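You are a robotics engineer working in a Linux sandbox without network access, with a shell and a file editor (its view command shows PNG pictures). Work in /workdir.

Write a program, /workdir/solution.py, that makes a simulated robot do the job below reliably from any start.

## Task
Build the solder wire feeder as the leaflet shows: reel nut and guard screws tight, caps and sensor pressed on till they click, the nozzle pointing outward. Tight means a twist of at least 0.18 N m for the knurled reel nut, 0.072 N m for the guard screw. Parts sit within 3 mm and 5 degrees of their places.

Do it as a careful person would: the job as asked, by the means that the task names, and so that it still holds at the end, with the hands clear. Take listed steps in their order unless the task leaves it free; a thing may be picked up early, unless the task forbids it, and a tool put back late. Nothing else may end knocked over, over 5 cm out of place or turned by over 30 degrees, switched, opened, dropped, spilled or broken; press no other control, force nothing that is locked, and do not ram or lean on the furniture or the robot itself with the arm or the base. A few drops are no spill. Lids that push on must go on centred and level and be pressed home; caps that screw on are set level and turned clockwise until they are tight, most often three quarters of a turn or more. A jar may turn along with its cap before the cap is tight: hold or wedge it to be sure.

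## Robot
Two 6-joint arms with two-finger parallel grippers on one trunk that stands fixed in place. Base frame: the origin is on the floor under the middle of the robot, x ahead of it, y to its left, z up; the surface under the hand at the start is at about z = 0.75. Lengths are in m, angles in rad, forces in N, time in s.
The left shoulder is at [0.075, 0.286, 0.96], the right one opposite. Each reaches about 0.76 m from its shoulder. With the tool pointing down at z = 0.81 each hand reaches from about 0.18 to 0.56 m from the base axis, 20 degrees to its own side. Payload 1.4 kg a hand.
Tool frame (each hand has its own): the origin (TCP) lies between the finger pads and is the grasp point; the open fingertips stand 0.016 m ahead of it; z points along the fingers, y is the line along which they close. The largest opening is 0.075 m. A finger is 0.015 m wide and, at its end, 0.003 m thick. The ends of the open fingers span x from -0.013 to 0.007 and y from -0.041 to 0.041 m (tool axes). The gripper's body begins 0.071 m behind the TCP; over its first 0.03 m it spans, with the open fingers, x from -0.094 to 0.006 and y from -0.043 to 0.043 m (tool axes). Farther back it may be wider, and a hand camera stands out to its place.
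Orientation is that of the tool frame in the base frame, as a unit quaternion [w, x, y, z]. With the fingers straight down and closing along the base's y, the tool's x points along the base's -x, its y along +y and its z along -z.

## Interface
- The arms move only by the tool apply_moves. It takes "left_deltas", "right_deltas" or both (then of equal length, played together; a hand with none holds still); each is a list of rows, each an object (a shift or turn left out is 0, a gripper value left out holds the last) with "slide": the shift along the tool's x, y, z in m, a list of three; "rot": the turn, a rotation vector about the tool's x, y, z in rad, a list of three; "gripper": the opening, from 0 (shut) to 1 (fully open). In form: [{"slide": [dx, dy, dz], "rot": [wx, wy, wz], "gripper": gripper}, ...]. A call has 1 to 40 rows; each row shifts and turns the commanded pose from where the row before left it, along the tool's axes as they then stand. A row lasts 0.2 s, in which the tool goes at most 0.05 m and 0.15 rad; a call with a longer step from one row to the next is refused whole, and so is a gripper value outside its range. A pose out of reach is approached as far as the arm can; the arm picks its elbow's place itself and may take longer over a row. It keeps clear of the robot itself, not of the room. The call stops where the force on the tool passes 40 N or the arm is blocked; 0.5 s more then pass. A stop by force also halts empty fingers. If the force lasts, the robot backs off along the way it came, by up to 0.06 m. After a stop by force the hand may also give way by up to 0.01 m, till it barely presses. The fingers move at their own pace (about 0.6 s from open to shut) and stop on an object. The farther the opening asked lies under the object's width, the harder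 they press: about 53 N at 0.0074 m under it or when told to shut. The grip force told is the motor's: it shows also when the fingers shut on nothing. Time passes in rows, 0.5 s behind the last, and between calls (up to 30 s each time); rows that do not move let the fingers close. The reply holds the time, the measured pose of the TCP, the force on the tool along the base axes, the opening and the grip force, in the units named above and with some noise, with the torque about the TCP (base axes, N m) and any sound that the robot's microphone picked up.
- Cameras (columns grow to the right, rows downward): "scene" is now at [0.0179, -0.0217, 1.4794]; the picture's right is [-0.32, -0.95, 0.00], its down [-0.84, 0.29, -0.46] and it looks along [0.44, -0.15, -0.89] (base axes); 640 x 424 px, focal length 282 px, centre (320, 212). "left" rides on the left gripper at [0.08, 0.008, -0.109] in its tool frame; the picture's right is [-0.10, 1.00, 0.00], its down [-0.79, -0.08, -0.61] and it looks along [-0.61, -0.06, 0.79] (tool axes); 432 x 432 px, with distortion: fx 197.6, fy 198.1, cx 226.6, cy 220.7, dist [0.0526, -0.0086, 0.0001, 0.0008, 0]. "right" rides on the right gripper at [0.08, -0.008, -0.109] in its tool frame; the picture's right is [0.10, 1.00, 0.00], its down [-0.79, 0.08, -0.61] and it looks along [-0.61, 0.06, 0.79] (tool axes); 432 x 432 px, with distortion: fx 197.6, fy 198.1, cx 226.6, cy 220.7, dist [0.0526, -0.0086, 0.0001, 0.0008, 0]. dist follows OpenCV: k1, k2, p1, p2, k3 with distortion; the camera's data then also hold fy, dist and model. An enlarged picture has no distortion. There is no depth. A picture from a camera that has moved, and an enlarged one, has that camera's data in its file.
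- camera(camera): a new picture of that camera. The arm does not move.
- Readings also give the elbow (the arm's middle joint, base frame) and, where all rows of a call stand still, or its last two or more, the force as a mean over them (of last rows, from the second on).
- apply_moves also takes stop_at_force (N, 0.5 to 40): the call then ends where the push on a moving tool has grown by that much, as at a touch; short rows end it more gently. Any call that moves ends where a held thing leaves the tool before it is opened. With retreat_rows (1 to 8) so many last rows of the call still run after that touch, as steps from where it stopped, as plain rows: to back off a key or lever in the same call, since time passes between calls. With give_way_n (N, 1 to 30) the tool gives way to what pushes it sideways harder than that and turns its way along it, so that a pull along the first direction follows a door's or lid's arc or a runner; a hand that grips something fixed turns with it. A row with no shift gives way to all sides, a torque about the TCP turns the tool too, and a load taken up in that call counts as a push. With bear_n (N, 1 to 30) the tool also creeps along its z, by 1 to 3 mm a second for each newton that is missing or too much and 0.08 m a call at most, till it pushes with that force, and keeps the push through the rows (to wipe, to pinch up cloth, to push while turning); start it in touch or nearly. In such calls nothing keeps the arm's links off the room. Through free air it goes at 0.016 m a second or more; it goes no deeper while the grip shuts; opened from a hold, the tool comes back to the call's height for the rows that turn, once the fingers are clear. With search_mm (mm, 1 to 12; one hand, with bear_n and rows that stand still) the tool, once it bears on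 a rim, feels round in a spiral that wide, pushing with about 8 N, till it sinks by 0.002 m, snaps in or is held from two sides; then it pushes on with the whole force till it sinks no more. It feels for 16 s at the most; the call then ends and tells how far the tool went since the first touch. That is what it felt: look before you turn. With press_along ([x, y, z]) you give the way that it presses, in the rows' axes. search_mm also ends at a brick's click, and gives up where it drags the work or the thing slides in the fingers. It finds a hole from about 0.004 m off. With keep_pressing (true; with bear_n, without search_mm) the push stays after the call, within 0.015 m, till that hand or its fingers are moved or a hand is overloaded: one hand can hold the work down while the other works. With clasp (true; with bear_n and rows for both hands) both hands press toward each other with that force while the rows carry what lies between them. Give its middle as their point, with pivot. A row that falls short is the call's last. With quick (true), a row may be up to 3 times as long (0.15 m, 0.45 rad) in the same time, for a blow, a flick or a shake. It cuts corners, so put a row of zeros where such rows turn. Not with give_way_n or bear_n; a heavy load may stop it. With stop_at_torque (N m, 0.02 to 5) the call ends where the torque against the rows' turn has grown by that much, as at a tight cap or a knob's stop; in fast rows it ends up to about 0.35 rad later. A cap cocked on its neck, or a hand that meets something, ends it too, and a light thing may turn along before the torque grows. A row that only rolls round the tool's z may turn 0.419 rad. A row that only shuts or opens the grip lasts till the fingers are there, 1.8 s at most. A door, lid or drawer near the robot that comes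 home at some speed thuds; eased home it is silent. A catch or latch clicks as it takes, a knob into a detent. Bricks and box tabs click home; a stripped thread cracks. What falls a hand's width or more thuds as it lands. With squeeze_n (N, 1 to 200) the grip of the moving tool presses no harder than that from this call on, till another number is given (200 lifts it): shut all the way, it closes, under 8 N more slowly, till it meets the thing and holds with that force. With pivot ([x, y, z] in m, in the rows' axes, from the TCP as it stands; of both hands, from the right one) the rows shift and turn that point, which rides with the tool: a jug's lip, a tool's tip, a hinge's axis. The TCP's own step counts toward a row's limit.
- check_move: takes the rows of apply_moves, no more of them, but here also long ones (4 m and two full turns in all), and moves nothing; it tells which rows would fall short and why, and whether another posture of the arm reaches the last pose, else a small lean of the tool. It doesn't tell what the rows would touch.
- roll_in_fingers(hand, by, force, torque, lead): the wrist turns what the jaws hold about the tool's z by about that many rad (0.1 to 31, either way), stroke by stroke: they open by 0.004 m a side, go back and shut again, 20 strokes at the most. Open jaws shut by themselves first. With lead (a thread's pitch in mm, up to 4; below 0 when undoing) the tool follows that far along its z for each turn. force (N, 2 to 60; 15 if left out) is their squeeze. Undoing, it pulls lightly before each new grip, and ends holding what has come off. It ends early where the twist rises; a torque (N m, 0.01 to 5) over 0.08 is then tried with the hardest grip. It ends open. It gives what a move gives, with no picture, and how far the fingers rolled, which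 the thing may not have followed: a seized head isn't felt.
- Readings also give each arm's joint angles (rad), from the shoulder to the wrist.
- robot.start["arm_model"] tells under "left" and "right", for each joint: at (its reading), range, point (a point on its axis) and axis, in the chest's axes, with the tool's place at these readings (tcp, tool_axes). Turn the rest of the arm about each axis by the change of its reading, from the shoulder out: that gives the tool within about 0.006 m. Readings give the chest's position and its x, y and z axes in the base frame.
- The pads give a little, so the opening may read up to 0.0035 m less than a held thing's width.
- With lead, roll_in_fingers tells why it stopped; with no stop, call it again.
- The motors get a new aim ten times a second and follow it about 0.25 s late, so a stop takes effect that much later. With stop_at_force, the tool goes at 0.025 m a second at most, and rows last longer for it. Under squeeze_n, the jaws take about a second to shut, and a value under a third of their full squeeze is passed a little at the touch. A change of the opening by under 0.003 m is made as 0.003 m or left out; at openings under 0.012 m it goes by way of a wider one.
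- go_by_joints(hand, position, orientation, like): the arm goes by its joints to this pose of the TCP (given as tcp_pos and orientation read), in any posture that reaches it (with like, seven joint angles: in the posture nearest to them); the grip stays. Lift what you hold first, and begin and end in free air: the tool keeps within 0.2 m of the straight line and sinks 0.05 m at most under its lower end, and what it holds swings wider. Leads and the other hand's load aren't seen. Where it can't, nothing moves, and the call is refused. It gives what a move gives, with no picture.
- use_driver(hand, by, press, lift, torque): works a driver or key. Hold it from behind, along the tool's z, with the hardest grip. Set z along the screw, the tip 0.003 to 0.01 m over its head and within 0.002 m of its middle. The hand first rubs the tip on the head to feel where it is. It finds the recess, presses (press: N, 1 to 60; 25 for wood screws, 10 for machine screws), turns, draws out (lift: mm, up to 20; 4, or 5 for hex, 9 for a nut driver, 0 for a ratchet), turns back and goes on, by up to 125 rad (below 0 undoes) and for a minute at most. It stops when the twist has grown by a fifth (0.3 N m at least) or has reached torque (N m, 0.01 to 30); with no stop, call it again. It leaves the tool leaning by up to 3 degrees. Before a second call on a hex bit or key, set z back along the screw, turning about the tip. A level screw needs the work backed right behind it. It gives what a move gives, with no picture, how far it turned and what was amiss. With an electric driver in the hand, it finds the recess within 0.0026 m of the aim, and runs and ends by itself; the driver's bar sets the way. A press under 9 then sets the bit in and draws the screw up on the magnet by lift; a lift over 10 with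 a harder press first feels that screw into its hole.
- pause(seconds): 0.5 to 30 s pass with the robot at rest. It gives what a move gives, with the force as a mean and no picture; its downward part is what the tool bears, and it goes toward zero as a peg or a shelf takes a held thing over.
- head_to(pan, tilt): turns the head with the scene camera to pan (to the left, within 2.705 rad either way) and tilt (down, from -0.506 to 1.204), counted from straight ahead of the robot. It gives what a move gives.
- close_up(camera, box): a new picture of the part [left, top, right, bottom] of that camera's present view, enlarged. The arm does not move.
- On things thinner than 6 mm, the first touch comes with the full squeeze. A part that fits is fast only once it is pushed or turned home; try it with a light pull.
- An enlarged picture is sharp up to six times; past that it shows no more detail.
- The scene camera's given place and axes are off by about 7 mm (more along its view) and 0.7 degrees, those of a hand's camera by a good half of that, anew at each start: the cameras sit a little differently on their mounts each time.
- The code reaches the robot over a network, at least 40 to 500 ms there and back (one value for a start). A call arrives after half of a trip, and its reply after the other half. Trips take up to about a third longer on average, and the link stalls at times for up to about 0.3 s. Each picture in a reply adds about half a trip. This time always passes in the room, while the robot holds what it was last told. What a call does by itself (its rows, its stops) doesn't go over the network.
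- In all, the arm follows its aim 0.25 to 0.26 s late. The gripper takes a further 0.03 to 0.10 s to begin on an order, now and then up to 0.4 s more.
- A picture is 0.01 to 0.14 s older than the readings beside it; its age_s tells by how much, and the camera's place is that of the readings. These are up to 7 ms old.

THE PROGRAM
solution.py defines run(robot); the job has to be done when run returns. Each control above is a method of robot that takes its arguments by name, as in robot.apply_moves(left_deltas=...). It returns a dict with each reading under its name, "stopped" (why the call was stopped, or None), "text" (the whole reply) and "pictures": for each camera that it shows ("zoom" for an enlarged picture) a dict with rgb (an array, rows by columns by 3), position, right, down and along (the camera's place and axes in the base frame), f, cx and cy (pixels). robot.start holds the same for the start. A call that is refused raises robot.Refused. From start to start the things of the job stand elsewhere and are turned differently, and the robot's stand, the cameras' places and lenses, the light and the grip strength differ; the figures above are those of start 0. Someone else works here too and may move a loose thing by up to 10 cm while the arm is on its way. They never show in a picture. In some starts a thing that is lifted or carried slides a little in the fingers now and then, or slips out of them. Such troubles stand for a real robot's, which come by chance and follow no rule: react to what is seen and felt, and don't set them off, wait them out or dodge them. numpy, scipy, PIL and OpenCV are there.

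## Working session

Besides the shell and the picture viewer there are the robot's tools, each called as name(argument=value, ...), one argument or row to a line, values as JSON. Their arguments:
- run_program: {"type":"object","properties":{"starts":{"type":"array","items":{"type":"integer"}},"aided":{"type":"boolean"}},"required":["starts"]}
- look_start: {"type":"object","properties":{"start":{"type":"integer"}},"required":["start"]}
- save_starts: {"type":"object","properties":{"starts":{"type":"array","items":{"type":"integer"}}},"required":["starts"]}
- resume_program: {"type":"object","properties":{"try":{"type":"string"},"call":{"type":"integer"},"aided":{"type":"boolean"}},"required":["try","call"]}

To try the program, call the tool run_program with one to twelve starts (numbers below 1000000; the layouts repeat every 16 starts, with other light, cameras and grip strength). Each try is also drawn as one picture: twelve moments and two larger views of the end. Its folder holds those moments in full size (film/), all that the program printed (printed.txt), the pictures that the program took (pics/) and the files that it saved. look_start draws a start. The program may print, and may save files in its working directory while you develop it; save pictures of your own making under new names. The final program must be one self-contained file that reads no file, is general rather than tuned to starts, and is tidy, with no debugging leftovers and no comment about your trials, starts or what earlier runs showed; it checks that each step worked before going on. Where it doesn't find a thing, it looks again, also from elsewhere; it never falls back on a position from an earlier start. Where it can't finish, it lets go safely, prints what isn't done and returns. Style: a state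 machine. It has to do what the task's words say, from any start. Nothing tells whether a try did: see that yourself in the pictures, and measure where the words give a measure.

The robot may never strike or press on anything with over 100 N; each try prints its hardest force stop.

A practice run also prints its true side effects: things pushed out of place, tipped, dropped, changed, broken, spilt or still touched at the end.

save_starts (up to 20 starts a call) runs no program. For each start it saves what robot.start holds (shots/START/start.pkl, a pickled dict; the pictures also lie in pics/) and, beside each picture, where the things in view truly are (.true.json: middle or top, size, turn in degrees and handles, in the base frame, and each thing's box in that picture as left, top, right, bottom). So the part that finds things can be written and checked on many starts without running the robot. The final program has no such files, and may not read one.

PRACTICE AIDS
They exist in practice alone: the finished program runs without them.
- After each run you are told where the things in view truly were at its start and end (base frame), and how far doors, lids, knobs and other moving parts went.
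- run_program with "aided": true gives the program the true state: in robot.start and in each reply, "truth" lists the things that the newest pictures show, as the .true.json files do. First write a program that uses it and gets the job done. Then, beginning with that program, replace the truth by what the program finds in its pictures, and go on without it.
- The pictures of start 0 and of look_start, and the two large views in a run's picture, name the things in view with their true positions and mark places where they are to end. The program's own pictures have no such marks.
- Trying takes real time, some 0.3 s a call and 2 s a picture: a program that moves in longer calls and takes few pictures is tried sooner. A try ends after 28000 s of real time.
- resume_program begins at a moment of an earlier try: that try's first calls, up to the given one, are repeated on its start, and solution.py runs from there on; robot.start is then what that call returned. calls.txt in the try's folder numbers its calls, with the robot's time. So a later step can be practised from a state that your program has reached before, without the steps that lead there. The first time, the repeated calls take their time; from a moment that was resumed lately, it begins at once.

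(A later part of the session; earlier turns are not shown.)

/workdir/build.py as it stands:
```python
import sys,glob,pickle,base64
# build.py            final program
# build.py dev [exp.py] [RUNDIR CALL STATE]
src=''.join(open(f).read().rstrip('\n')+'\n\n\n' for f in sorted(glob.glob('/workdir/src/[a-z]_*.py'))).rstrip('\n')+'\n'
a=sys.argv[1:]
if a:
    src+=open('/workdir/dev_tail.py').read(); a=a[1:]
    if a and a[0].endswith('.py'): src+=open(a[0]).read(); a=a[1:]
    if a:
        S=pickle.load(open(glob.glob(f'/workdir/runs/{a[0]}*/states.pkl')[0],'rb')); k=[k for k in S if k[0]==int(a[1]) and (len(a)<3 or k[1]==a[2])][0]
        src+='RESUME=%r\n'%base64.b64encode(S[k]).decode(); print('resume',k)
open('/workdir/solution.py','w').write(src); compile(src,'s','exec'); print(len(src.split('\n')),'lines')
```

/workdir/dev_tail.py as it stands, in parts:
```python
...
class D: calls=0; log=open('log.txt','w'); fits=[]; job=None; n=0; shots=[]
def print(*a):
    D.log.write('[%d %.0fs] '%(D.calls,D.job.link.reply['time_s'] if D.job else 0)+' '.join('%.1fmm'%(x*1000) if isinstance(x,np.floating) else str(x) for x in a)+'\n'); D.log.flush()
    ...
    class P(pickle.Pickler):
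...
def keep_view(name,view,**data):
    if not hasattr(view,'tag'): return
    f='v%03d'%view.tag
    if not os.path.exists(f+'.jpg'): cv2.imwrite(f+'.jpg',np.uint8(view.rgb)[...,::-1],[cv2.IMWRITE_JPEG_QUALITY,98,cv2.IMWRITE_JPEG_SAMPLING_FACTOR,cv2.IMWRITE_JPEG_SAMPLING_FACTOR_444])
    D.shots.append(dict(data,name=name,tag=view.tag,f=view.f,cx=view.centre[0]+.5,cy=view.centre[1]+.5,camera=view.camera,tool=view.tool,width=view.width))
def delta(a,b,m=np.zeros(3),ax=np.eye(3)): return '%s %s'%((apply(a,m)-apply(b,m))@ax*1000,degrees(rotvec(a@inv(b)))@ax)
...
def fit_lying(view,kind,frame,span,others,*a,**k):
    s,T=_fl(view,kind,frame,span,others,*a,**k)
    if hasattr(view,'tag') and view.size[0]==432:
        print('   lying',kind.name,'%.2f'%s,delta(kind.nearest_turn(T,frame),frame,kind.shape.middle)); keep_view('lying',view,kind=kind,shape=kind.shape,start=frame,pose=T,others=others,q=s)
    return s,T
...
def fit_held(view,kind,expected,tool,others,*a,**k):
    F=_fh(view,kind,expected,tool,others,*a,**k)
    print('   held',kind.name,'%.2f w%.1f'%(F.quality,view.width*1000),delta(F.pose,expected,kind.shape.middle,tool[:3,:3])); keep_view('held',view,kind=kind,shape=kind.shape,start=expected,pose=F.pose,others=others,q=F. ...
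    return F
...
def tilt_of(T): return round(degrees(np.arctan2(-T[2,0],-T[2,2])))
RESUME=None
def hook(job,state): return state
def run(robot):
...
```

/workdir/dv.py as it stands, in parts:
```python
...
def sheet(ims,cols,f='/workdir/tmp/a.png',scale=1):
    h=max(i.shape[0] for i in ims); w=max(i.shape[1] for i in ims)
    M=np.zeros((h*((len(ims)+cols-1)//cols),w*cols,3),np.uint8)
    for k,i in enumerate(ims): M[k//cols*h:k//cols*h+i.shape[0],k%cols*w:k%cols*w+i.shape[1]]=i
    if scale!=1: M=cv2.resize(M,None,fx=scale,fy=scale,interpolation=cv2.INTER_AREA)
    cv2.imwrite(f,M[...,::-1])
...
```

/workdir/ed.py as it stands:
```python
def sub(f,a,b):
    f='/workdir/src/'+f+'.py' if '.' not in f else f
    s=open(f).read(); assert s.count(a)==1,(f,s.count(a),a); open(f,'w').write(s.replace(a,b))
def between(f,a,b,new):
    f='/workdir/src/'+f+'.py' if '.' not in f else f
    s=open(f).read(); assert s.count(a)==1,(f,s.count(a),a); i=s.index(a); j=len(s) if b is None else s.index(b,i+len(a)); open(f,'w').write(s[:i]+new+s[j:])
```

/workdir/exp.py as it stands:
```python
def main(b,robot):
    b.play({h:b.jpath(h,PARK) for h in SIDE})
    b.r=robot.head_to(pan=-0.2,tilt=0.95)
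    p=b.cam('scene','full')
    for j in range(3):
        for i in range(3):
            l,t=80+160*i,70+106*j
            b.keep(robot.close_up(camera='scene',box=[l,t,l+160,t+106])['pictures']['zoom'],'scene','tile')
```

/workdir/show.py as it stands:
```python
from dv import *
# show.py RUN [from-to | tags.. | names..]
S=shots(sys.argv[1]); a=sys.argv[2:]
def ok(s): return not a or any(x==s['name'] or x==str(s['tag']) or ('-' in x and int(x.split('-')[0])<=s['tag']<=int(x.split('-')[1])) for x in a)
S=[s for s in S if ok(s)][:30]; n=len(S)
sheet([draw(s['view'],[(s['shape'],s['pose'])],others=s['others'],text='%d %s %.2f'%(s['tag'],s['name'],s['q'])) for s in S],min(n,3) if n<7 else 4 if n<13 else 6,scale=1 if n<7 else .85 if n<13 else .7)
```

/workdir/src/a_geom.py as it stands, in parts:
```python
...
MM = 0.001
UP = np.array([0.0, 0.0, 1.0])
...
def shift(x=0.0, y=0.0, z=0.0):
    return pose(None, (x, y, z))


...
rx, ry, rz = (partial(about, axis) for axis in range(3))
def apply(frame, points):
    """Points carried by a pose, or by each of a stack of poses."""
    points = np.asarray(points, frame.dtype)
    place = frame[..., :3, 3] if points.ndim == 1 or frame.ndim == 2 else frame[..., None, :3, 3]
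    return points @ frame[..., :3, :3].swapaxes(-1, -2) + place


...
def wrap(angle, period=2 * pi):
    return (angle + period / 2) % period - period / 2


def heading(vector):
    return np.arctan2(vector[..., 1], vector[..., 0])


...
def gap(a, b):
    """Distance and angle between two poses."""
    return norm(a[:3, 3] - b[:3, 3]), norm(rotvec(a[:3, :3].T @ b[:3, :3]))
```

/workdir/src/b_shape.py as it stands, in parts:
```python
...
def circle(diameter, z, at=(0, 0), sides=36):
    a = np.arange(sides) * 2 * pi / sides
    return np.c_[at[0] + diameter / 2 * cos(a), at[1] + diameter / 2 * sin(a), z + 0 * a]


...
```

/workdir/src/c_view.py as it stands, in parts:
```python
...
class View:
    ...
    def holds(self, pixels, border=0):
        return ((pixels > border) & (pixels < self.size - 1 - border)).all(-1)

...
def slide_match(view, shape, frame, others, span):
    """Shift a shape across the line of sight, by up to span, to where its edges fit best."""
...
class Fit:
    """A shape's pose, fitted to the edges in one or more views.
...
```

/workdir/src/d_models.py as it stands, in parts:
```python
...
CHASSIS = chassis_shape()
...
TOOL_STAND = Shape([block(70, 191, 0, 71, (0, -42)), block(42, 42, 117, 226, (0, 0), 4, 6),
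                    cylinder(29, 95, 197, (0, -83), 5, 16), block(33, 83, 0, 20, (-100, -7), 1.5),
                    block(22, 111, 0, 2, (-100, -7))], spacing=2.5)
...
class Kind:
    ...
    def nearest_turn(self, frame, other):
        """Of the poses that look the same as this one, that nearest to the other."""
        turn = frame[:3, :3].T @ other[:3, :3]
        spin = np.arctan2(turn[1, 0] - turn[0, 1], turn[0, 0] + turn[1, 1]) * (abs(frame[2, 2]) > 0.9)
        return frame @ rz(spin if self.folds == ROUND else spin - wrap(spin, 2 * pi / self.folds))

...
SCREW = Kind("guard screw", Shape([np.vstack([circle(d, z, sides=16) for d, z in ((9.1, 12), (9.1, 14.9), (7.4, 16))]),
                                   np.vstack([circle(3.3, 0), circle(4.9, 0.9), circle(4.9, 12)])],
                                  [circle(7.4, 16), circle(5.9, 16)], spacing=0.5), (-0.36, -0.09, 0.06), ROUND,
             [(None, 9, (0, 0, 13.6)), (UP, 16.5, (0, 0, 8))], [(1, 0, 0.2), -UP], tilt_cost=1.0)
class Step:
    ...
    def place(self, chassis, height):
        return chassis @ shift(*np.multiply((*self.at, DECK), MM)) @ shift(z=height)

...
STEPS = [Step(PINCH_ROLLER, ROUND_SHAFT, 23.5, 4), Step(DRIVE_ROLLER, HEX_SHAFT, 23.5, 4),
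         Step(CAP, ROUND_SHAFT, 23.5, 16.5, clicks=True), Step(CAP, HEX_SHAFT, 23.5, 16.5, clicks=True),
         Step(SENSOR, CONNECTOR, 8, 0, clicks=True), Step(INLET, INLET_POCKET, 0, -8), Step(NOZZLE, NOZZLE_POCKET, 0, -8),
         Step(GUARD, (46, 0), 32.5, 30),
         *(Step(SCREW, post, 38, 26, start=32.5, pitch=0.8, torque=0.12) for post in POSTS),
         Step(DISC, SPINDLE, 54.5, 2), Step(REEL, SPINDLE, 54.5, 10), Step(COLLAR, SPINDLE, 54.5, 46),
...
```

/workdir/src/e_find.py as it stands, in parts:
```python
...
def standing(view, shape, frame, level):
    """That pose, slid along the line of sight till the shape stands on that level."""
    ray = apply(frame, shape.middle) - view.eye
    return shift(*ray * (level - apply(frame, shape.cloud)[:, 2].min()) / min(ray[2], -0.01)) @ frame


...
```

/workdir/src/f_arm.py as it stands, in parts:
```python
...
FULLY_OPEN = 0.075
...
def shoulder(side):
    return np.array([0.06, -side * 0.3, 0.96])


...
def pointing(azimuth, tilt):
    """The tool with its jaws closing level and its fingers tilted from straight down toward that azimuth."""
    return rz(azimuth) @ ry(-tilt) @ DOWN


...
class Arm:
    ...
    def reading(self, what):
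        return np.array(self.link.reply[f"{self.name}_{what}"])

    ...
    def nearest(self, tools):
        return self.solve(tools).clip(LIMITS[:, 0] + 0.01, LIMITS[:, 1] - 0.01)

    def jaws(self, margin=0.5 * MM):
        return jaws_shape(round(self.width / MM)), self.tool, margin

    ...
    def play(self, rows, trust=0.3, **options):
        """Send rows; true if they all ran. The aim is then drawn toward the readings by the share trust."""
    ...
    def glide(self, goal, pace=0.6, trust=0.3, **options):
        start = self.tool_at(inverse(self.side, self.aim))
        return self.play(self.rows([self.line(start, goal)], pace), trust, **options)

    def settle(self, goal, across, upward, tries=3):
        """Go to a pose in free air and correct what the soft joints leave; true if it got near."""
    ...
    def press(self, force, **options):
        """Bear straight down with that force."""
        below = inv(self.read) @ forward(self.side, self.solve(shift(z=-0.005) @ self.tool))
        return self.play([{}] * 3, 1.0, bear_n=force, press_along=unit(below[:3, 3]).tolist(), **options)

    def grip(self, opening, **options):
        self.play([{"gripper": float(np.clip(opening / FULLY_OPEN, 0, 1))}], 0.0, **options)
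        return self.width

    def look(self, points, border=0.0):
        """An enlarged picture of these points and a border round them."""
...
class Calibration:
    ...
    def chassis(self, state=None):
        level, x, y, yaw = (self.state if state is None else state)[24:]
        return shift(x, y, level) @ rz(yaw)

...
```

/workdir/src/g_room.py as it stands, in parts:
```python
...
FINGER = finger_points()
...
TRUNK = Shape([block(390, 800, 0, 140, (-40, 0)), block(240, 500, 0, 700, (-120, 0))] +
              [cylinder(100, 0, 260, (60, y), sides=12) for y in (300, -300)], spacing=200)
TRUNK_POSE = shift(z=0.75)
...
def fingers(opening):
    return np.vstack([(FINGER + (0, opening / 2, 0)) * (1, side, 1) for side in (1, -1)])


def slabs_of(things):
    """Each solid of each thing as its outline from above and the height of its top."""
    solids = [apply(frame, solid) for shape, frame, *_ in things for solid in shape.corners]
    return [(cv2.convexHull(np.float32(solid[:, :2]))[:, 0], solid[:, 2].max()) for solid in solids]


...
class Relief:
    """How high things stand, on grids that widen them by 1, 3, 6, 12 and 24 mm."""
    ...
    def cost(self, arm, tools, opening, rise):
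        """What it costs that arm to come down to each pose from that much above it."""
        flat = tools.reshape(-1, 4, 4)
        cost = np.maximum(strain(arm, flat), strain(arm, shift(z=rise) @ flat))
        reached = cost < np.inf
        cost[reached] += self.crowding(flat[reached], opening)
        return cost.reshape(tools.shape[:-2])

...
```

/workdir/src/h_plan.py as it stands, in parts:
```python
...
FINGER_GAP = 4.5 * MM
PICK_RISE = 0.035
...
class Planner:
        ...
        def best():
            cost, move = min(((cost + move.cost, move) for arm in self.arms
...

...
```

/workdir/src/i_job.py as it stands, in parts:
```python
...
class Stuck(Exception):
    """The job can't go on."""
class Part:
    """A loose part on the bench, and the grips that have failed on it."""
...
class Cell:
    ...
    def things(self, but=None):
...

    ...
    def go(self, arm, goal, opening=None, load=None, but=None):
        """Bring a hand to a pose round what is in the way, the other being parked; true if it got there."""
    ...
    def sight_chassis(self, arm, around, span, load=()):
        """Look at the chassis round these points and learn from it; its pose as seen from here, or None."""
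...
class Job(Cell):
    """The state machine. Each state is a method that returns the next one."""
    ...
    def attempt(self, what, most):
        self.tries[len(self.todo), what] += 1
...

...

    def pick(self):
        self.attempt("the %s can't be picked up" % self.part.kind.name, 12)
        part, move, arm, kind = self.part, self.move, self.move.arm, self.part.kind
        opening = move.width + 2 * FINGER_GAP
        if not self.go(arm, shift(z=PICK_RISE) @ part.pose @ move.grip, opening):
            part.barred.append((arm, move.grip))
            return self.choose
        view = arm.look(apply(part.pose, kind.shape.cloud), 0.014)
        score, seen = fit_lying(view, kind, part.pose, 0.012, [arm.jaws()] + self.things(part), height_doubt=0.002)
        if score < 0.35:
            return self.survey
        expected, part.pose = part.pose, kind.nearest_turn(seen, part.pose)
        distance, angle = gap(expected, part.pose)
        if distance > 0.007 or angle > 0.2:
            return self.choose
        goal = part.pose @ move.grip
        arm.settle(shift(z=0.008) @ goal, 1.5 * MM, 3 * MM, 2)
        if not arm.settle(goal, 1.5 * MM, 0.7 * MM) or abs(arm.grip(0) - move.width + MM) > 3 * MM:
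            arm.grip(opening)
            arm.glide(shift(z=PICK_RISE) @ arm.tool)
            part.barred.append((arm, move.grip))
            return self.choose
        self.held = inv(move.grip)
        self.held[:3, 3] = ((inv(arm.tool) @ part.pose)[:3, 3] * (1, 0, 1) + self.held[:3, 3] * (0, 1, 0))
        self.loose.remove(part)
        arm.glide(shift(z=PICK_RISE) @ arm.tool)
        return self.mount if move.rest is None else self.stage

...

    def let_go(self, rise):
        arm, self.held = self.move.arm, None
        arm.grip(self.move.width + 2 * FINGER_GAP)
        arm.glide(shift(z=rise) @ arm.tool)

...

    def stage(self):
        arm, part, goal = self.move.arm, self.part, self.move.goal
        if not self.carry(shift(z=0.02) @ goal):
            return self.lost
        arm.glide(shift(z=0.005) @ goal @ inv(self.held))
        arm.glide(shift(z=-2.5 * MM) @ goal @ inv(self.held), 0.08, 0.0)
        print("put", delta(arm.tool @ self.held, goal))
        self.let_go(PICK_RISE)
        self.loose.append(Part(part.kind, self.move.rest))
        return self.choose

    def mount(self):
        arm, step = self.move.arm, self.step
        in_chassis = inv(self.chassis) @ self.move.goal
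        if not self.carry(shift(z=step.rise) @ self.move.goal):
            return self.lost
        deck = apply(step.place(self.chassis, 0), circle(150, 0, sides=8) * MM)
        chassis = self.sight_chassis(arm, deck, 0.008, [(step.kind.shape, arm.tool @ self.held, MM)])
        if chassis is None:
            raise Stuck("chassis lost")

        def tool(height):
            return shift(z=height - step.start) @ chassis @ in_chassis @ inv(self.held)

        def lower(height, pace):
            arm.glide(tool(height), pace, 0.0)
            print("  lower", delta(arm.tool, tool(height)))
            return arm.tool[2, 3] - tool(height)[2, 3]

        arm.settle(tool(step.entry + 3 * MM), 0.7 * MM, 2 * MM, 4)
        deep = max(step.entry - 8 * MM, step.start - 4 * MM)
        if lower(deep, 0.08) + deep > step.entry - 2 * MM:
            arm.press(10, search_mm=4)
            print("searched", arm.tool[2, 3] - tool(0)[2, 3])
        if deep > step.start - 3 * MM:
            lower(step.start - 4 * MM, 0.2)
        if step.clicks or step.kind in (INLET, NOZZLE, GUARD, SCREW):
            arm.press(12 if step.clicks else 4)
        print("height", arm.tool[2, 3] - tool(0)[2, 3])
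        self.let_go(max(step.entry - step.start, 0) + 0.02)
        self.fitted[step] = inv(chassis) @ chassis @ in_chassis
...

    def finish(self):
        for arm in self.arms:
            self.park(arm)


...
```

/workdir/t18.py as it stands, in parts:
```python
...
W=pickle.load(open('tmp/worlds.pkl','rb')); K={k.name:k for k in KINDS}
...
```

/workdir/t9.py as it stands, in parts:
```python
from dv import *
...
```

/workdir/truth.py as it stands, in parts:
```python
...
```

```bash
cd /workdir; export OMP_NUM_THREADS=1 OPENBLAS_NUM_THREADS=1; cat > t25.py <<'E'
from t18 import *
from t12 import stitched
ims=[]
for st,w in W.items():
    C=w['chassis']; txt=''
    rel=Relief(.75,slabs_of([(TOOL_STAND,w['stand']),(TRUNK,TRUNK_POSE)])+w['clutter'])
    for step in (STEPS[8],STEPS[9],STEPS[13],STEPS[10],STEPS[6]):
        p=step.place(C,step.seat+step.kind.holds[0][2][2]+.011)[:3,3]
        T=shift(*p)@pointing(radians(np.arange(0,360,5)),0)
        r=[5*int((rel.cost(a,T,.03,.03)<2.5).sum()) for a in arms]; txt+=' %s %3d/%3d'%(step.kind.name[-4:],*r)
    print(st-32,(C[:2,3]*1000).round(),'%4d'%degrees(heading(C[:,0])),txt)
    im=np.full((330,400,3),255,np.uint8); P=lambda p:np.int32(np.c_[(.6-p[:,1])*300,(1.0-p[:,0])*300])
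    cv2.polylines(im,[P(w['bench'])],True,(0,160,0))
    for o,t in w['clutter']: cv2.fillPoly(im,[P(o)],(200,200,200))
    for sh,T,c in [(TOOL_STAND,w['stand'],(200,150,0)),(CHASSIS,C,(0,0,255))]+[(K[n].shape,T,(255,0,0)) for n,T in w['parts']]:
        for o,t in slabs_of([(sh,T)]): cv2.polylines(im,[P(o)],True,c)
    for s in (1,-1): cv2.circle(im,tuple(P(shoulder(s)[None])[0]),int(.49*300),(150,150,150))
    cv2.putText(im,str(st-32),(4,20),0,.7,(0,0,0),2); ims.append(im[30:] if 0 else im)
sheet(ims,4)
E
python t25.py
```

```text
0 [ 345. -157.]   57  crew 245/  0 crew 245/110  nut 250/  0 disc 250/  0 zzle 240/ 80
1 [ 465. -180.]   81  crew 150/  0 crew 245/  0  nut 245/  0 disc 245/  0 zzle 245/  0
2 [ 410. -144.]  -88  crew 245/  0 crew 245/  0  nut 245/ 20 disc 245/ 85 zzle 230/  0
3 [ 445. -145.]   -1  crew 245/  0 crew 165/  0  nut 245/  0 disc 245/  0 zzle 115/  0
4 [ 445. -212.]  -90  crew 245/  0 crew 245/  0  nut 240/  0 disc 240/  0 zzle 245/  0
5 [ 462. -236.]   10  crew 105/  0 crew 240/  0  nut 245/  0 disc 245/  0 zzle 135/  0
6 [ 560. -227.]  125  crew  30/  0 crew 240/  0  nut   0/  0 disc   0/  0 zzle 220/  0
7 [484. -67.]  143  crew  75/ 40 crew 240/ 30  nut   0/  0 disc  50/  0 zzle 240/190
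8 [480.   1.]   39  crew   0/  0 crew   0/ 90  nut 245/ 35 disc 245/100 zzle   0/  0
9 [ 552. -180.]   -4  crew   0/  0 crew   0/  0  nut 240/  0 disc 240/  0 zzle   0/  0
10 [ 461. -128.]   31  crew 110/  0 crew 135/  0  nut 245/  0 disc 245/  0 zzle  50/  0
11 [ 335. -232.]  -10  crew 245/  0 crew 245/  0  nut 250/  0 disc 225/  0 zzle 245/  0
12 [ 418. -284.]  176  crew 245/  0 crew 250/  0  nut 245/  0 disc 245/  0 zzle 245/  0
13 [ 388. -169.]  -96  crew 250/  0 crew 245/  0  nut 245/  0 disc 245/ 60 zzle 245/  0
14 [ 525. -134.]  177  crew 190/  0 crew 240/  0  nut   0/  0 disc   0/  0 zzle 245/  0
15 [454. -34.]  -90  crew 245/ 15 crew 120/  0  nut   0/115 disc  45/240 zzle 245/  0
```

View /workdir/tmp/a.png

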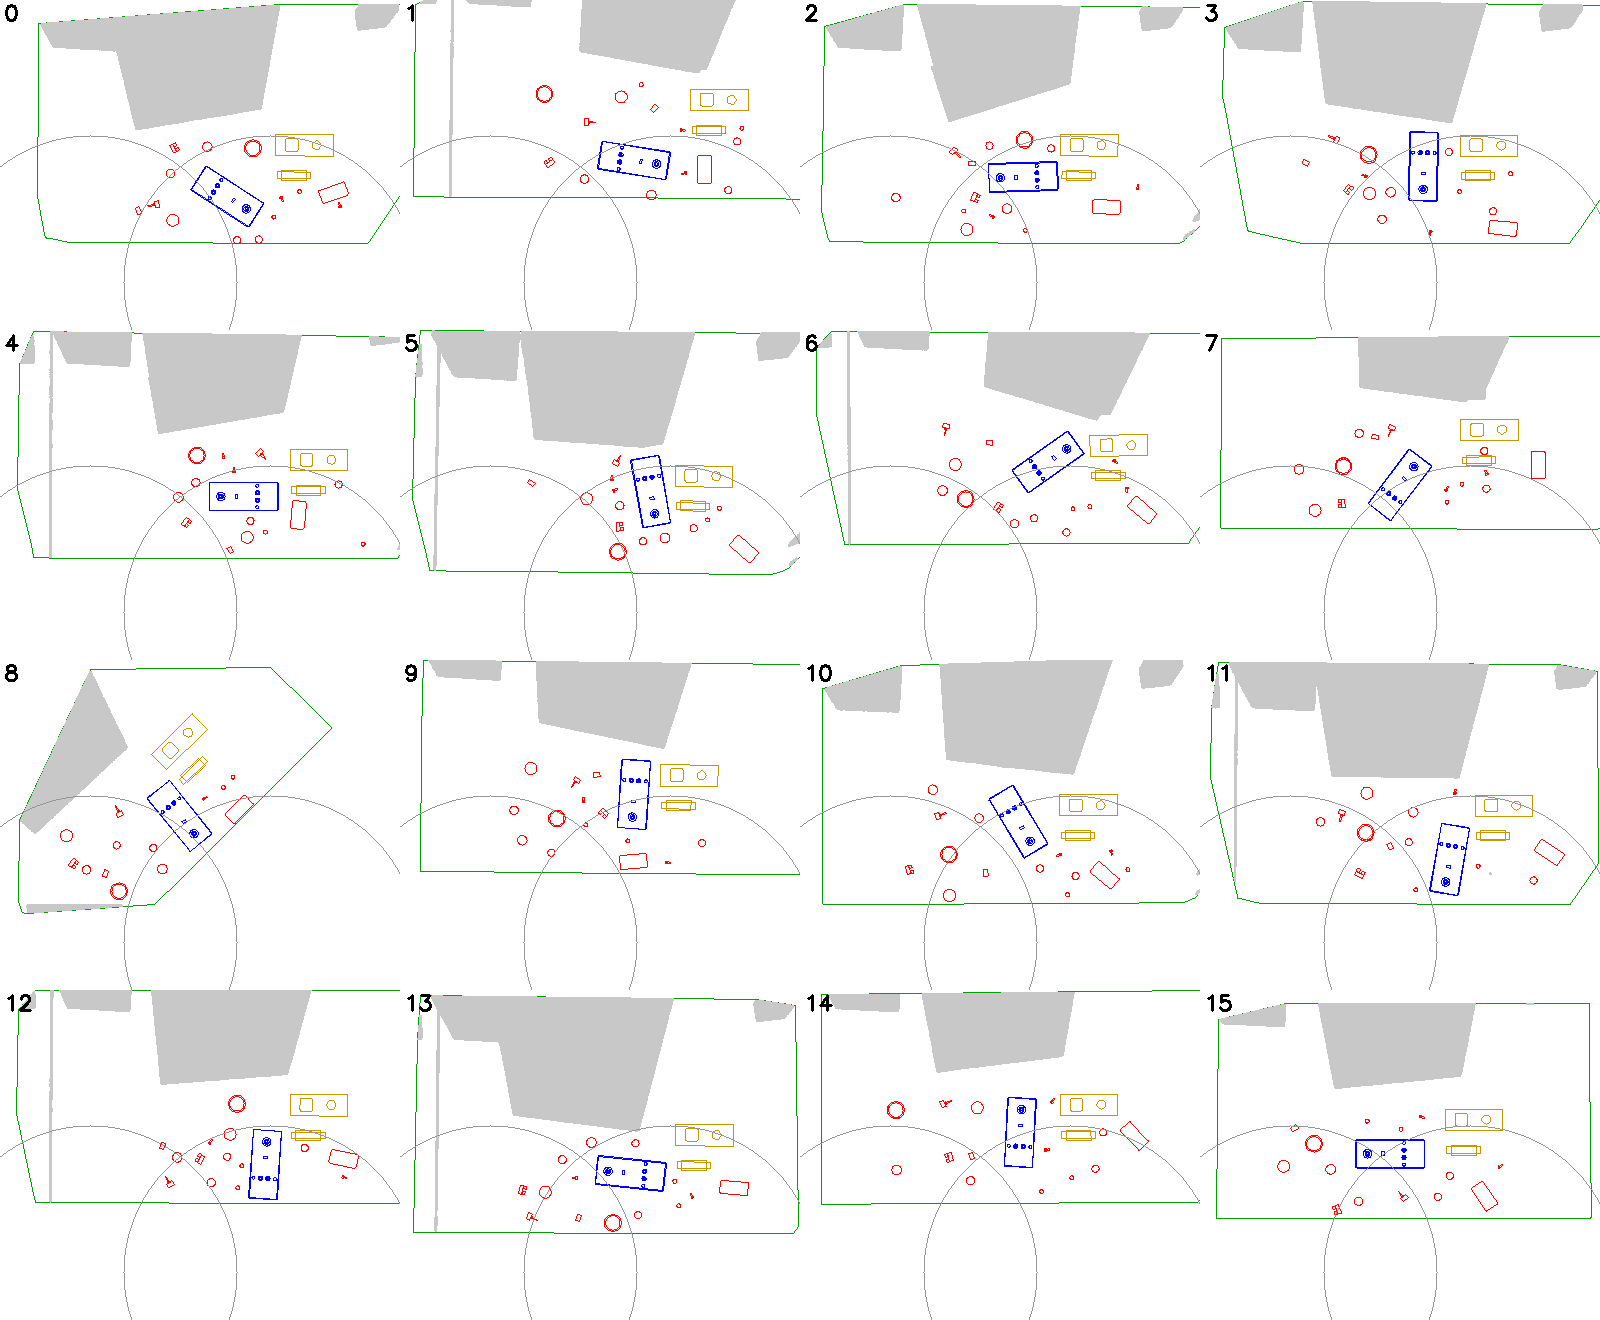

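```bash
cd /workdir; export OMP_NUM_THREADS=1 OPENBLAS_NUM_THREADS=1
python - <<'E'
from ed import *
between('i_job','    def pick(self','    def let_go','''    def sight_part(self, arm, part, span, level=None):
        """Look at a loose part and bring its pose up to date, in whatever rest it lies; true if it was seen."""
        kind, others = part.kind, [arm.jaws()] + self.things(part)
        view = arm.look(apply(part.pose, kind.shape.cloud), span + 2 * MM)
        doubt, frame = (0.002, part.pose) if level is None else (0.0003, standing(view, kind.shape, part.pose, level))
        score, seen = fit_lying(view, kind, frame, span, others, doubt)
        if score < 0.62:
            foot = apply(frame, kind.shape.middle) * (1, 1, 0) + UP * apply(frame, kind.shape.cloud)[:, 2].min()
            for rest in kind.rests:
                if rest[2, :3] @ frame[2, :3] < 0.98:
                    other, place = fit_lying(view, kind, shift(*foot) @ rest, span, others, doubt)
                    score, seen = max((score, seen), (other - 0.08, place), key=lambda one: one[0])
        if score > 0.4:
            part.pose = kind.nearest_turn(seen, part.pose)
        return score > 0.4

    def pick(self):
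        self.attempt("the %s can't be picked up" % self.part.kind.name, 16)
        part, move, arm, kind = self.part, self.move, self.move.arm, self.part.kind
        opening, expected = move.width + 2 * FINGER_GAP, part.pose
        if not self.go(arm, shift(z=PICK_RISE) @ part.pose @ move.grip, opening):
            return self.miss
        if not self.sight_part(arm, part, 0.012):
            self.loose.remove(part)
            return self.survey
        distance, angle = gap(expected, part.pose)
        if angle > 0.2 or distance > 0.003 and self.relief(part).cost(arm, (part.pose @ move.grip)[None], opening, 0.0)[0] > move.cost + 1:
            return self.choose
        if not arm.settle(shift(z=0.007) @ part.pose @ move.grip, 1.5 * MM, 3 * MM, 2):
            return self.miss
        if kind is SCREW:
            arm.press(3)
            level = apply(arm.tool, fingers(arm.width))[:, 2].min()
            print("touch", level - self.level)
            arm.glide(shift(z=3 * MM) @ arm.tool)
            if not self.sight_part(arm, part, 0.005, level) or gap(expected, part.pose)[1] > 0.35:
                return self.miss
        if not arm.settle(part.pose @ move.grip, 1.2 * MM, 0.7 * MM) or abs(arm.grip(0) - move.width + MM) > 2.5 * MM:
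            return self.miss
        self.held = inv(move.grip)
        self.held[:3, 3] = (inv(arm.tool) @ part.pose)[:3, 3] * (1, 0, 1) + self.held[:3, 3] * (0, 1, 0)
        self.loose.remove(part)
        arm.glide(shift(z=PICK_RISE) @ arm.tool)
        return self.hover if move.rest is None else self.stage

    def miss(self):
        """Back away from a grip that didn't work out, and prefer others from now on."""
        self.part.barred.append((self.move.arm, self.move.grip))
        self.let_go(PICK_RISE)
        return self.choose

    def carry(self, goal):
        """Carry the held part to that pose and see how it sits in the fingers; false if it has gone."""
        arm, shape = self.move.arm, self.part.kind.shape
        if arm.width > self.move.width - 4 * MM:
            self.go(arm, goal @ inv(self.held), load=(shape, self.held))
        view = arm.look(apply(arm.tool @ self.held, shape.cloud), 0.008)
        fit = fit_held(view, self.part.kind, arm.tool @ self.held, arm.tool, [arm.jaws()])
        if fit.quality > 0.45:
            self.held = inv(arm.tool) @ fit.pose
        return arm.width > self.move.width - 4 * MM

''')
between('i_job','    def stage(self','    def finish','''    def stage(self):
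        arm, part, goal = self.move.arm, self.part, self.move.goal
        if not self.carry(shift(z=0.02) @ goal):
            return self.lost
        arm.glide(shift(z=0.005) @ goal @ inv(self.held))
        arm.glide(shift(z=-2.5 * MM) @ goal @ inv(self.held), 0.08, 0.0)
        print("put", delta(arm.tool @ self.held, goal))
        self.let_go(PICK_RISE)
        self.loose.append(Part(part.kind, self.move.rest))
        return self.choose

    def hover(self):
        """Hold the part over its place and look at both."""
        self.attempt("the %s won't go on" % self.part.kind.name, 6)
        arm, step = self.move.arm, self.step
        self.target = inv(self.chassis) @ self.move.goal
        if not self.carry(shift(z=step.rise) @ self.move.goal):
            return self.lost
        deck = apply(step.place(self.chassis, 20 * MM), circle(160, 0, sides=8) * MM)
        self.sighted = self.sight_chassis(arm, deck, 0.008, [(step.kind.shape, arm.tool @ self.held, MM)])
        if self.sighted is None:
            raise Stuck("chassis lost")
        return self.insert

    def insert(self):
        arm, step, clicks = self.move.arm, self.step, self.link.clicks

        def tool(height):
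            return shift(z=height - step.start) @ self.sighted @ self.target @ inv(self.held)

        def height():
            print("  at", delta(arm.tool, tool(0)))
            return arm.tool[2, 3] - tool(0)[2, 3]

        arm.settle(tool(step.entry + 2.5 * MM), 0.6 * MM, 1.5 * MM, 4)
        arm.glide(tool(max(step.entry - 8 * MM, step.start - 3 * MM)), 0.07, 0.0)
        if height() > step.entry - 2.5 * MM:
            arm.press(9, search_mm=3)
        if step.start + 3 * MM < height() < step.entry - 2.5 * MM:
            arm.glide(shift(z=step.start - 3 * MM - height()) @ arm.tool, 0.2, 0.0)
        for force in (12, 18, 24, 30) if step.clicks else ():
            if self.link.clicks == clicks:
                arm.press(force)
        seated = self.link.clicks > clicks if step.clicks else height() < step.start + 2.5 * MM
        if not seated and arm.width > self.move.width - 4 * MM:
            arm.glide(shift(z=step.start + step.rise - height()) @ arm.tool, 0.3)
            return self.hover
        self.let_go(step.rise + 0.008)
        self.fitted[step] = self.target
        return self.check

    def check(self):
        step, arm = self.step, self.move.arm
        place = self.sighted @ self.fitted[step]
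        view = arm.look(apply(place, step.kind.shape.cloud), 0.012)
        Fit([view], step.kind.shape, place, (0.001, 0.001, 0.004, 0.01, 0.01, 0.05), [arm.jaws()] + self.things(step), reach=12)
        if not step.pitch:
            self.todo.pop(0)
        return self.choose

    def fasten(self):
        return None

''')
sub('dev_tail.py','RESUME=None','RESUME=None\nLink.clicks=0')
E
cat > e2.py <<'E'
def strokes(job,step,tilts):
    kind,place,relief=step.kind,job.chassis@job.fitted[step],job.relief(step); best=(0,)
    opening=kind.holds[0][1]+2*FINGER_GAP; az=radians(np.arange(0,360,5)); tips=.0125 if kind is SCREW else .004
    for tilt in tilts:
        tool=shift(z=tips+.003)@pointing(0,tilt)@shift(-np.clip(1.5+6.5*tilt,-3,6.3)*MM*(tilt!=0),0,-15*MM); tool=shift(z=tips-apply(tool,FINGER)[:,2].min())@tool
        for arm in job.arms:
            ok=relief.cost(arm,shift(*place[:3,3])@rz(az)@tool,opening,.025)<2.5
            for k in range(72):
                n=int(np.argmin(np.r_[np.roll(ok,-k),0]))
                if n>best[0]: best=(n,arm,tool,az[k]+radians(5*n/2))
    return best
def seen(job,arm,step,place,name):
    view=arm.look(apply(place,step.kind.shape.cloud),.012); others=[arm.jaws()]+job.things(step)
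    st,_=slide_match(view,step.kind.shape,place,others,.006)
    for r in (12,4): fit=Fit([view],step.kind.shape,st,(.002,.002,.004,.01,.01,.001),others,place,reach=r); st=fit.pose
    print('  ',name,'%.2f'%fit.quality,delta(fit.pose,place)); keep_view(name,view,pose=fit.pose,q=fit.quality,**fit.args); return fit.pose
def fasten(self):
    step=self.step; own=step is STEPS[9]
    n,arm,tool,az=strokes(self,step,[radians(25)] if own else [0]); print('range',n*5,arm.name)
    place=self.chassis@self.fitted[step]; opening=step.kind.holds[0][1]+2*FINGER_GAP
    self.go(arm,shift(*place[:3,3])@shift(z=.025)@rz(az)@tool,opening)
    C=self.sight_chassis(arm,apply(step.place(self.chassis,.02),circle(160,0,sides=8)*MM),.008); place=C@self.fitted[step]
    seen(self,arm,step,place,'before'); at=lambda a,dz=0: shift(*place[:3,3])@shift(z=dz)@rz(a)@tool
    if not own:
        arm.settle(at(az,-.002),.8*MM,.7*MM)
        for _ in range(4):
            reply=self.link('roll_in_fingers',hand=arm.name,by=31,torque=step.torque,lead=step.pitch); arm.aim=arm.read
            print(delta(arm.tool,at(az)),arm.width,degrees(arm.joints))
            if 'twist' in reply['text'] or 'torque' in reply['text'].split('\n')[0]: break
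    else:
        half=radians(min(n*5/2-5,50)); done=0; arc=lambda a,b,dz: arm.nearest(np.array([at(x,dz) for x in np.linspace(a,b,20)]))
        arm.settle(at(az+half,-.002),.8*MM,.7*MM)
        for k in range(45):
            dz=max(-.003-done/2/pi*step.pitch*MM,step.seat-step.start-.001)
            rows=[{'gripper':0.}]+arm.rows([arc(az+half,az-half,dz)])
            ok=arm.play(rows,0.,stop_at_torque=.06,squeeze_n=18); done+=2*half
            print(k,ok,delta(arm.tool,at(az-half,dz)),'w%.1f'%(arm.width*1000),arm.reading('torque')*100)
            a=heading((arm.tool@inv(tool))[:,0]); a=az+wrap(a-az)
            if not ok and k>3:
                arm.play([{'gripper':0.}]+arm.rows([arc(a,a-.5,dz)],.2),0.,stop_at_torque=step.torque,squeeze_n=200); print('final',delta(arm.tool,at(a,dz)),arm.reading('torque')*100)
                arm.grip(opening); break
            arm.play([{'gripper':opening/FULLY_OPEN}]+arm.rows([arc(a,az+half,dz+.001)]),0.)
    arm.glide(shift(z=.025)@arm.tool); arm.glide(at(az,.025))
    seen(self,arm,step,shift(z=step.seat-step.start)@place,'after')
    self.todo.pop(0); return self.choose
Job.fasten=fasten
E
tail -2 runs/015_start13/calls.txt | cut -c1-150; python build.py dev e2.py 015 235 choose
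```

```text
258 459.9 s apply_moves
259 460.1 s close_up
resume (235, 'choose')
1770 lines
```

resume_program(
  try="runs/015_start13",
  call=235,
)

```text
start 13: the program ran to its end; ended at 914 s after 174 calls; force stops 0; side effects: none; picture: runs/016_start13/film.png
truly, at the start (base frame, m): feeder chassis middle [0.388, -0.169, 0.806], turned -96.0 degrees; brake disc middle [0.325, 0.115, 0.754], turned -39.0 degrees; solder wire reel middle [0.223, -0.11, 0.768], turned 26.0 degrees; reel collar middle [0.491, -0.037, 0.755], turned 92.0 degrees; drive roller middle [0.49, -0.184, 0.756], turned -105.0 degrees; pinch roller middle [0.249, -0.193, 0.756], turned 131.0 degrees; inlet guide middle [0.239, 0.004, 0.764], turned 69.0 degrees; outlet nozzle middle [0.238, 0.158, 0.764], turned -115.0 degrees; roller guard middle [0.341, -0.512, 0.754], turned -5.0 degrees; knurled reel nut middle [0.435, 0.06, 0.757], turned -168.0 degrees; roller cap middle [0.363, -0.315, 0.755], turned -171.0 degrees; roller cap middle [0.281, -0.328, 0.755], turned 103.0 degrees; wire sensor middle [0.332, 0.191, 0.758], turned 78.0 degrees; guard screw middle [0.374, 0.018, 0.753], turned 128.0 degrees; guard screw middle [0.314, -0.371, 0.753], turned 82.0 degrees; electric cross screwdriver middle [0.514, -0.37, 0.909], turned -90.0 degrees
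truly, at the end (base frame, m): feeder chassis middle [0.392, -0.174, 0.806], turned -90.0 degrees; brake disc middle [0.325, 0.115, 0.754], turned -39.0 degrees; solder wire reel middle [0.223, -0.11, 0.768], turned 26.0 degrees; reel collar middle [0.491, -0.037, 0.755], turned 92.0 degrees; drive roller middle [0.405, -0.22, 0.806], turned -31.0 degrees; pinch roller middle [0.38, -0.22, 0.806], turned 86.0 degrees; inlet guide middle [0.393, -0.183, 0.802], turned 90.0 degrees; outlet nozzle middle [0.395, -0.274, 0.802], turned -90.0 degrees; roller guard middle [0.392, -0.22, 0.83], turned 90.0 degrees; knurled reel nut middle [0.435, 0.06, 0.757], turned -168.0 degrees; roller cap middle [0.38, -0.22, 0.817], turned -94.0 degrees; roller cap middle [0.405, -0.22, 0.817], turned 117.0 degrees; wire sensor middle [0.393, -0.15, 0.808], turned 89.0 degrees; guard screw middle [0.356, -0.22, 0.833], turned 38.0 degrees; guard screw middle [0.306, -0.342, 0.753], turned 150.0 degrees; electric cross screwdriver middle [0.514, -0.37, 0.909], turned -90.0 degrees
truly, parts that move: way bar (green end pushed in: it drives in; red: o slides from -5 (shut) to 5 (open) mm: 5 at the start, 5 to 5 on the way, 5 at the end; electric cross screwdriver shaft turns from 0 (shut) to 360 (open) degrees: -0 at the start, -0 to -0 on the way, -0 at the end
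ERROR Stuck("the guard screw can't be picked up")
left 5 calls 409 sim 913s real 741s
```

```bash
cd /workdir; export OMP_NUM_THREADS=1 OPENBLAS_NUM_THREADS=1; cut -c1-420 runs/016_start13/log.txt | grep -v CHOOSE | sed 's/  */ /g' | head -75; python show.py 016 236-300
```

```text
[235 420s] PICK guard screw [389.1 28.7 751.9] cost 3.6 right tilt 0>79 mount
[237 425s] lying guard screw 0.56 [ 0.3 -1.8 -0.5] [ -0. -0. -11.]
[237 425s] lying guard screw 0.28 [-3.7 1.5 -0.1] [-0.1 0. 0. ]
[238 429s] settle 1 True [-0.6 0.4 -0.5] [0.2 0.2 0.6]
[239 430s] touch 3.6mm
[241 432s] lying guard screw 0.93 [0.6 0.1 0. ] [ 0.1 0. -0.1]
[243 434s] settle 2 True [ 1. 0.2 -0.2] [ 0.1 -0.4 -0.1]
[245 437s] HOVER 
[247 444s] held guard screw 0.91 w7.6 [1.4 0.3 2.9] [-0. 0.1 0. ]
[248 444s] chassis right 0.88 718 [-0.7 0.7 -1.2] [-0.4 0.2 -0.1]
[248 444s] INSERT 
[252 451s] settle 4 True [ 0.9 -0.8 -0.4] [-0.1 -0.2 -0. ]
[253 453s] at [ 0.9 1.2 34.5] [ 1.1 -0.5 0.8]
[253 453s] at [ 0.9 1.2 34.5] [ 1.1 -0.5 0.8]
[253 453s] at [ 0.9 1.2 34.5] [ 1.1 -0.5 0.8]
[255 455s] CHECK 
[256 455s] seated 0.83 [ 0.5 -0.1 -0.4] [ 0. 0.1 -0.1]
[256 455s] FASTEN 
[256 455s] range 245 right
[258 460s] chassis right 0.98 1017 [-0.3 1. -0.5] [-0.1 -0.3 0.2]
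[259 460s] before 0.88 [ 1.2 0.3 -2.9] [-0.1 0.2 0. ]
[261 465s] settle 2 True [-0.1 0.5 0.3] [ 0.2 -0.1 0.1]
[262 508s] roll_in_fingers {'hand': 'right', 'by': 31, 'torque': 0.12, 'lead': 0.8} -> the grip shut on nothing fingers rolled: 4.887 | strokes: 5 | stopped: the grip shut on nothing
[262 508s] [ 1.3 4.3 -4. ] [-0.8 0.5 74.1] 0.0117 [ 27.1 16.9 115.8 47.3 92.5 -67.4]
[263 574s] roll_in_fingers {'hand': 'right', 'by': 31, 'torque': 0.12, 'lead': 0.8} -> None fingers rolled: 7.33 | strokes: 5
[263 574s] [-1.1 -2.5 -4.1] [ -0.1 0. -102.8] 0.0748 [ 10. 12.1 121.9 45.6 91.9 92.4]
[264 654s] roll_in_fingers {'hand': 'right', 'by': 31, 'torque': 0.12, 'lead': 0.8} -> the grip shut on nothing fingers rolled: 3.473 | strokes: 5 | stopped: the grip shut on nothing
[264 654s] [ 2.5 7.1 -3.6] [ 1. 1.3 -6.4] 0.0266 [ 18.2 23.2 106.8 50.4 90.4 4.3]
[265 656s] roll_in_fingers {'hand': 'right', 'by': 31, 'torque': 0.12, 'lead': 0.8} -> the jaws are shut, and hold nothing fingers rolled: 0.0 | strokes: 0 | stopped: the jaws are shut, and hold nothing
[265 656s] [ 2.6 7. -3.7] [ 1.2 1.5 -6.8] 0.0268 [ 18.1 23.3 106.7 50.5 90.1 4.5]
[268 659s] after 0.24 [-1.6 5.8 4.5] [-0. 0. -0.]
[268 659s] PICK guard screw [ 319.5 -368. 751.9] cost 4.3 right tilt 0>0 stage [301.4 7.7]
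[270 665s] lying guard screw 0.73 [-2.1 -0.7 -0.9] [-0. 0.1 8.9]
[272 669s] settle 2 True [-0. -2.4 2.1] [-0.5 0.1 0.2]
[273 671s] touch 6.3mm
[275 672s] lying guard screw 0.78 [0.4 0.4 0. ] [-0.1 0.1 -0.8]
[276 674s] settle 1 True [ 0.2 -0.3 0.3] [0.1 0.1 0.3]
[277 675s] MISS 
[279 678s] PICK guard screw [ 314.7 -363.8 757.8] cost 3.2 right tilt 35>-44 mount
[281 684s] lying guard screw 0.83 [ 6. -0.9 -5.4] [-0. 0. 0.7]
[282 687s] settle 1 True [0.6 0.6 0.4] [ 0.1 0.1 -0.3]
[283 689s] touch 5.8mm
[285 690s] lying guard screw 0.67 [0.5 2. 0. ] [ 0. 0. 10.6]
[287 693s] settle 2 True [ 0.3 -0.7 0. ] [ 0.1 0.1 -0. ]
[288 694s] MISS 
[290 697s] PICK guard screw [ 311.2 -367.5 757.3] cost 3.9 right tilt 0>79 mount
[292 704s] lying guard screw 0.49 [ 9.6 7.1 -0.2] [ -0. 0. -10.]
[292 704s] lying guard screw 0.48 [ 8.2 5.4 -0.5] [ 0. 0.1 -0. ]
[292 704s] PICK guard screw [ 321.6 -361.4 757.1] cost 3.7 right tilt 40>-39 mount
[294 713s] lying guard screw 0.89 [-0.7 -3.1 -5.2] [-0. 0.1 -1.1]
[294 713s] PICK guard screw [ 320.9 -364.6 751.8] cost 4.3 right tilt 10>10 stage [291.4 -62.3]
[296 716s] lying guard screw 0.80 [ 1. 1.1 -1.2] [-0.1 0.2 0. ]
[297 719s] settle 1 True [-0.2 0.1 0.9] [ 0.1 -0.2 0.2]
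[298 720s] touch 5.8mm
[300 721s] lying guard screw 0.75 [ 0.9 1.1 -0.2] [ 0.1 -0.2 0.4]
[301 724s] settle 1 True [ 0.4 0.5 -0.3] [ 0.1 0.3 -0.6]
[303 726s] STAGE 
[304 730s] apply_moves {} -> stopped in row 15 (right hand): the held thing left the tool; the commanded pose is now the measured one stopped in row 15 (right hand): the held thing left the tool; the commanded pose is now the measured one
[305 730s] held guard screw 0.34 w0.0 [ 4.6 -0.5 2.3] [-0. 39.8 -0. ]
[305 730s] LOST 
[305 730s] SURVEY 
[316 737s] TAKE_STOCK 
[316 737s] stock 5 ['brake disc', 'collar', 'guard screw', 'reel', 'reel nut']
[316 737s] PICK guard screw [ 289.3 -155.2 751.5] cost 4.4 right tilt 0>0 stage [ 301.4 -347.7]
[318 764s] lying guard screw 0.72 [-0.2 0.8 0.3] [-0.1 -0. 1.6]
[319 767s] settle 1 True [-0.6 -1.3 0.8] [-0.2 0.1 -0.4]
[320 768s] touch 6.0mm
[322 769s] lying guard screw 0.82 [-0.8 1.5 -0.2] [0.5 0.1 0.4]
[323 772s] settle 1 True [ 0.4 -0.3 -0.5] [-0.2 0. -0.3]
[325 775s] STAGE 
[327 782s] held guard screw 0.83 w7.8 [-4.4 0. -0.4] [ -0. -14.3 -0.2]
[329 786s] put [0.6 0.3 0.2] [0.5 0.1 0. ]
[331 788s] PICK guard screw [ 301.4 -347.7 751.5] cost 1.4 right tilt 40>-39 mount
[333 792s] lying guard screw 0.86 [ 3.5 -1.7 0.4] [-0.1 -0. 1.7]
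[335 796s] settle 2 True [ 0.4 0.1 -0. ] [ 0.3 -0. -0.1]
```

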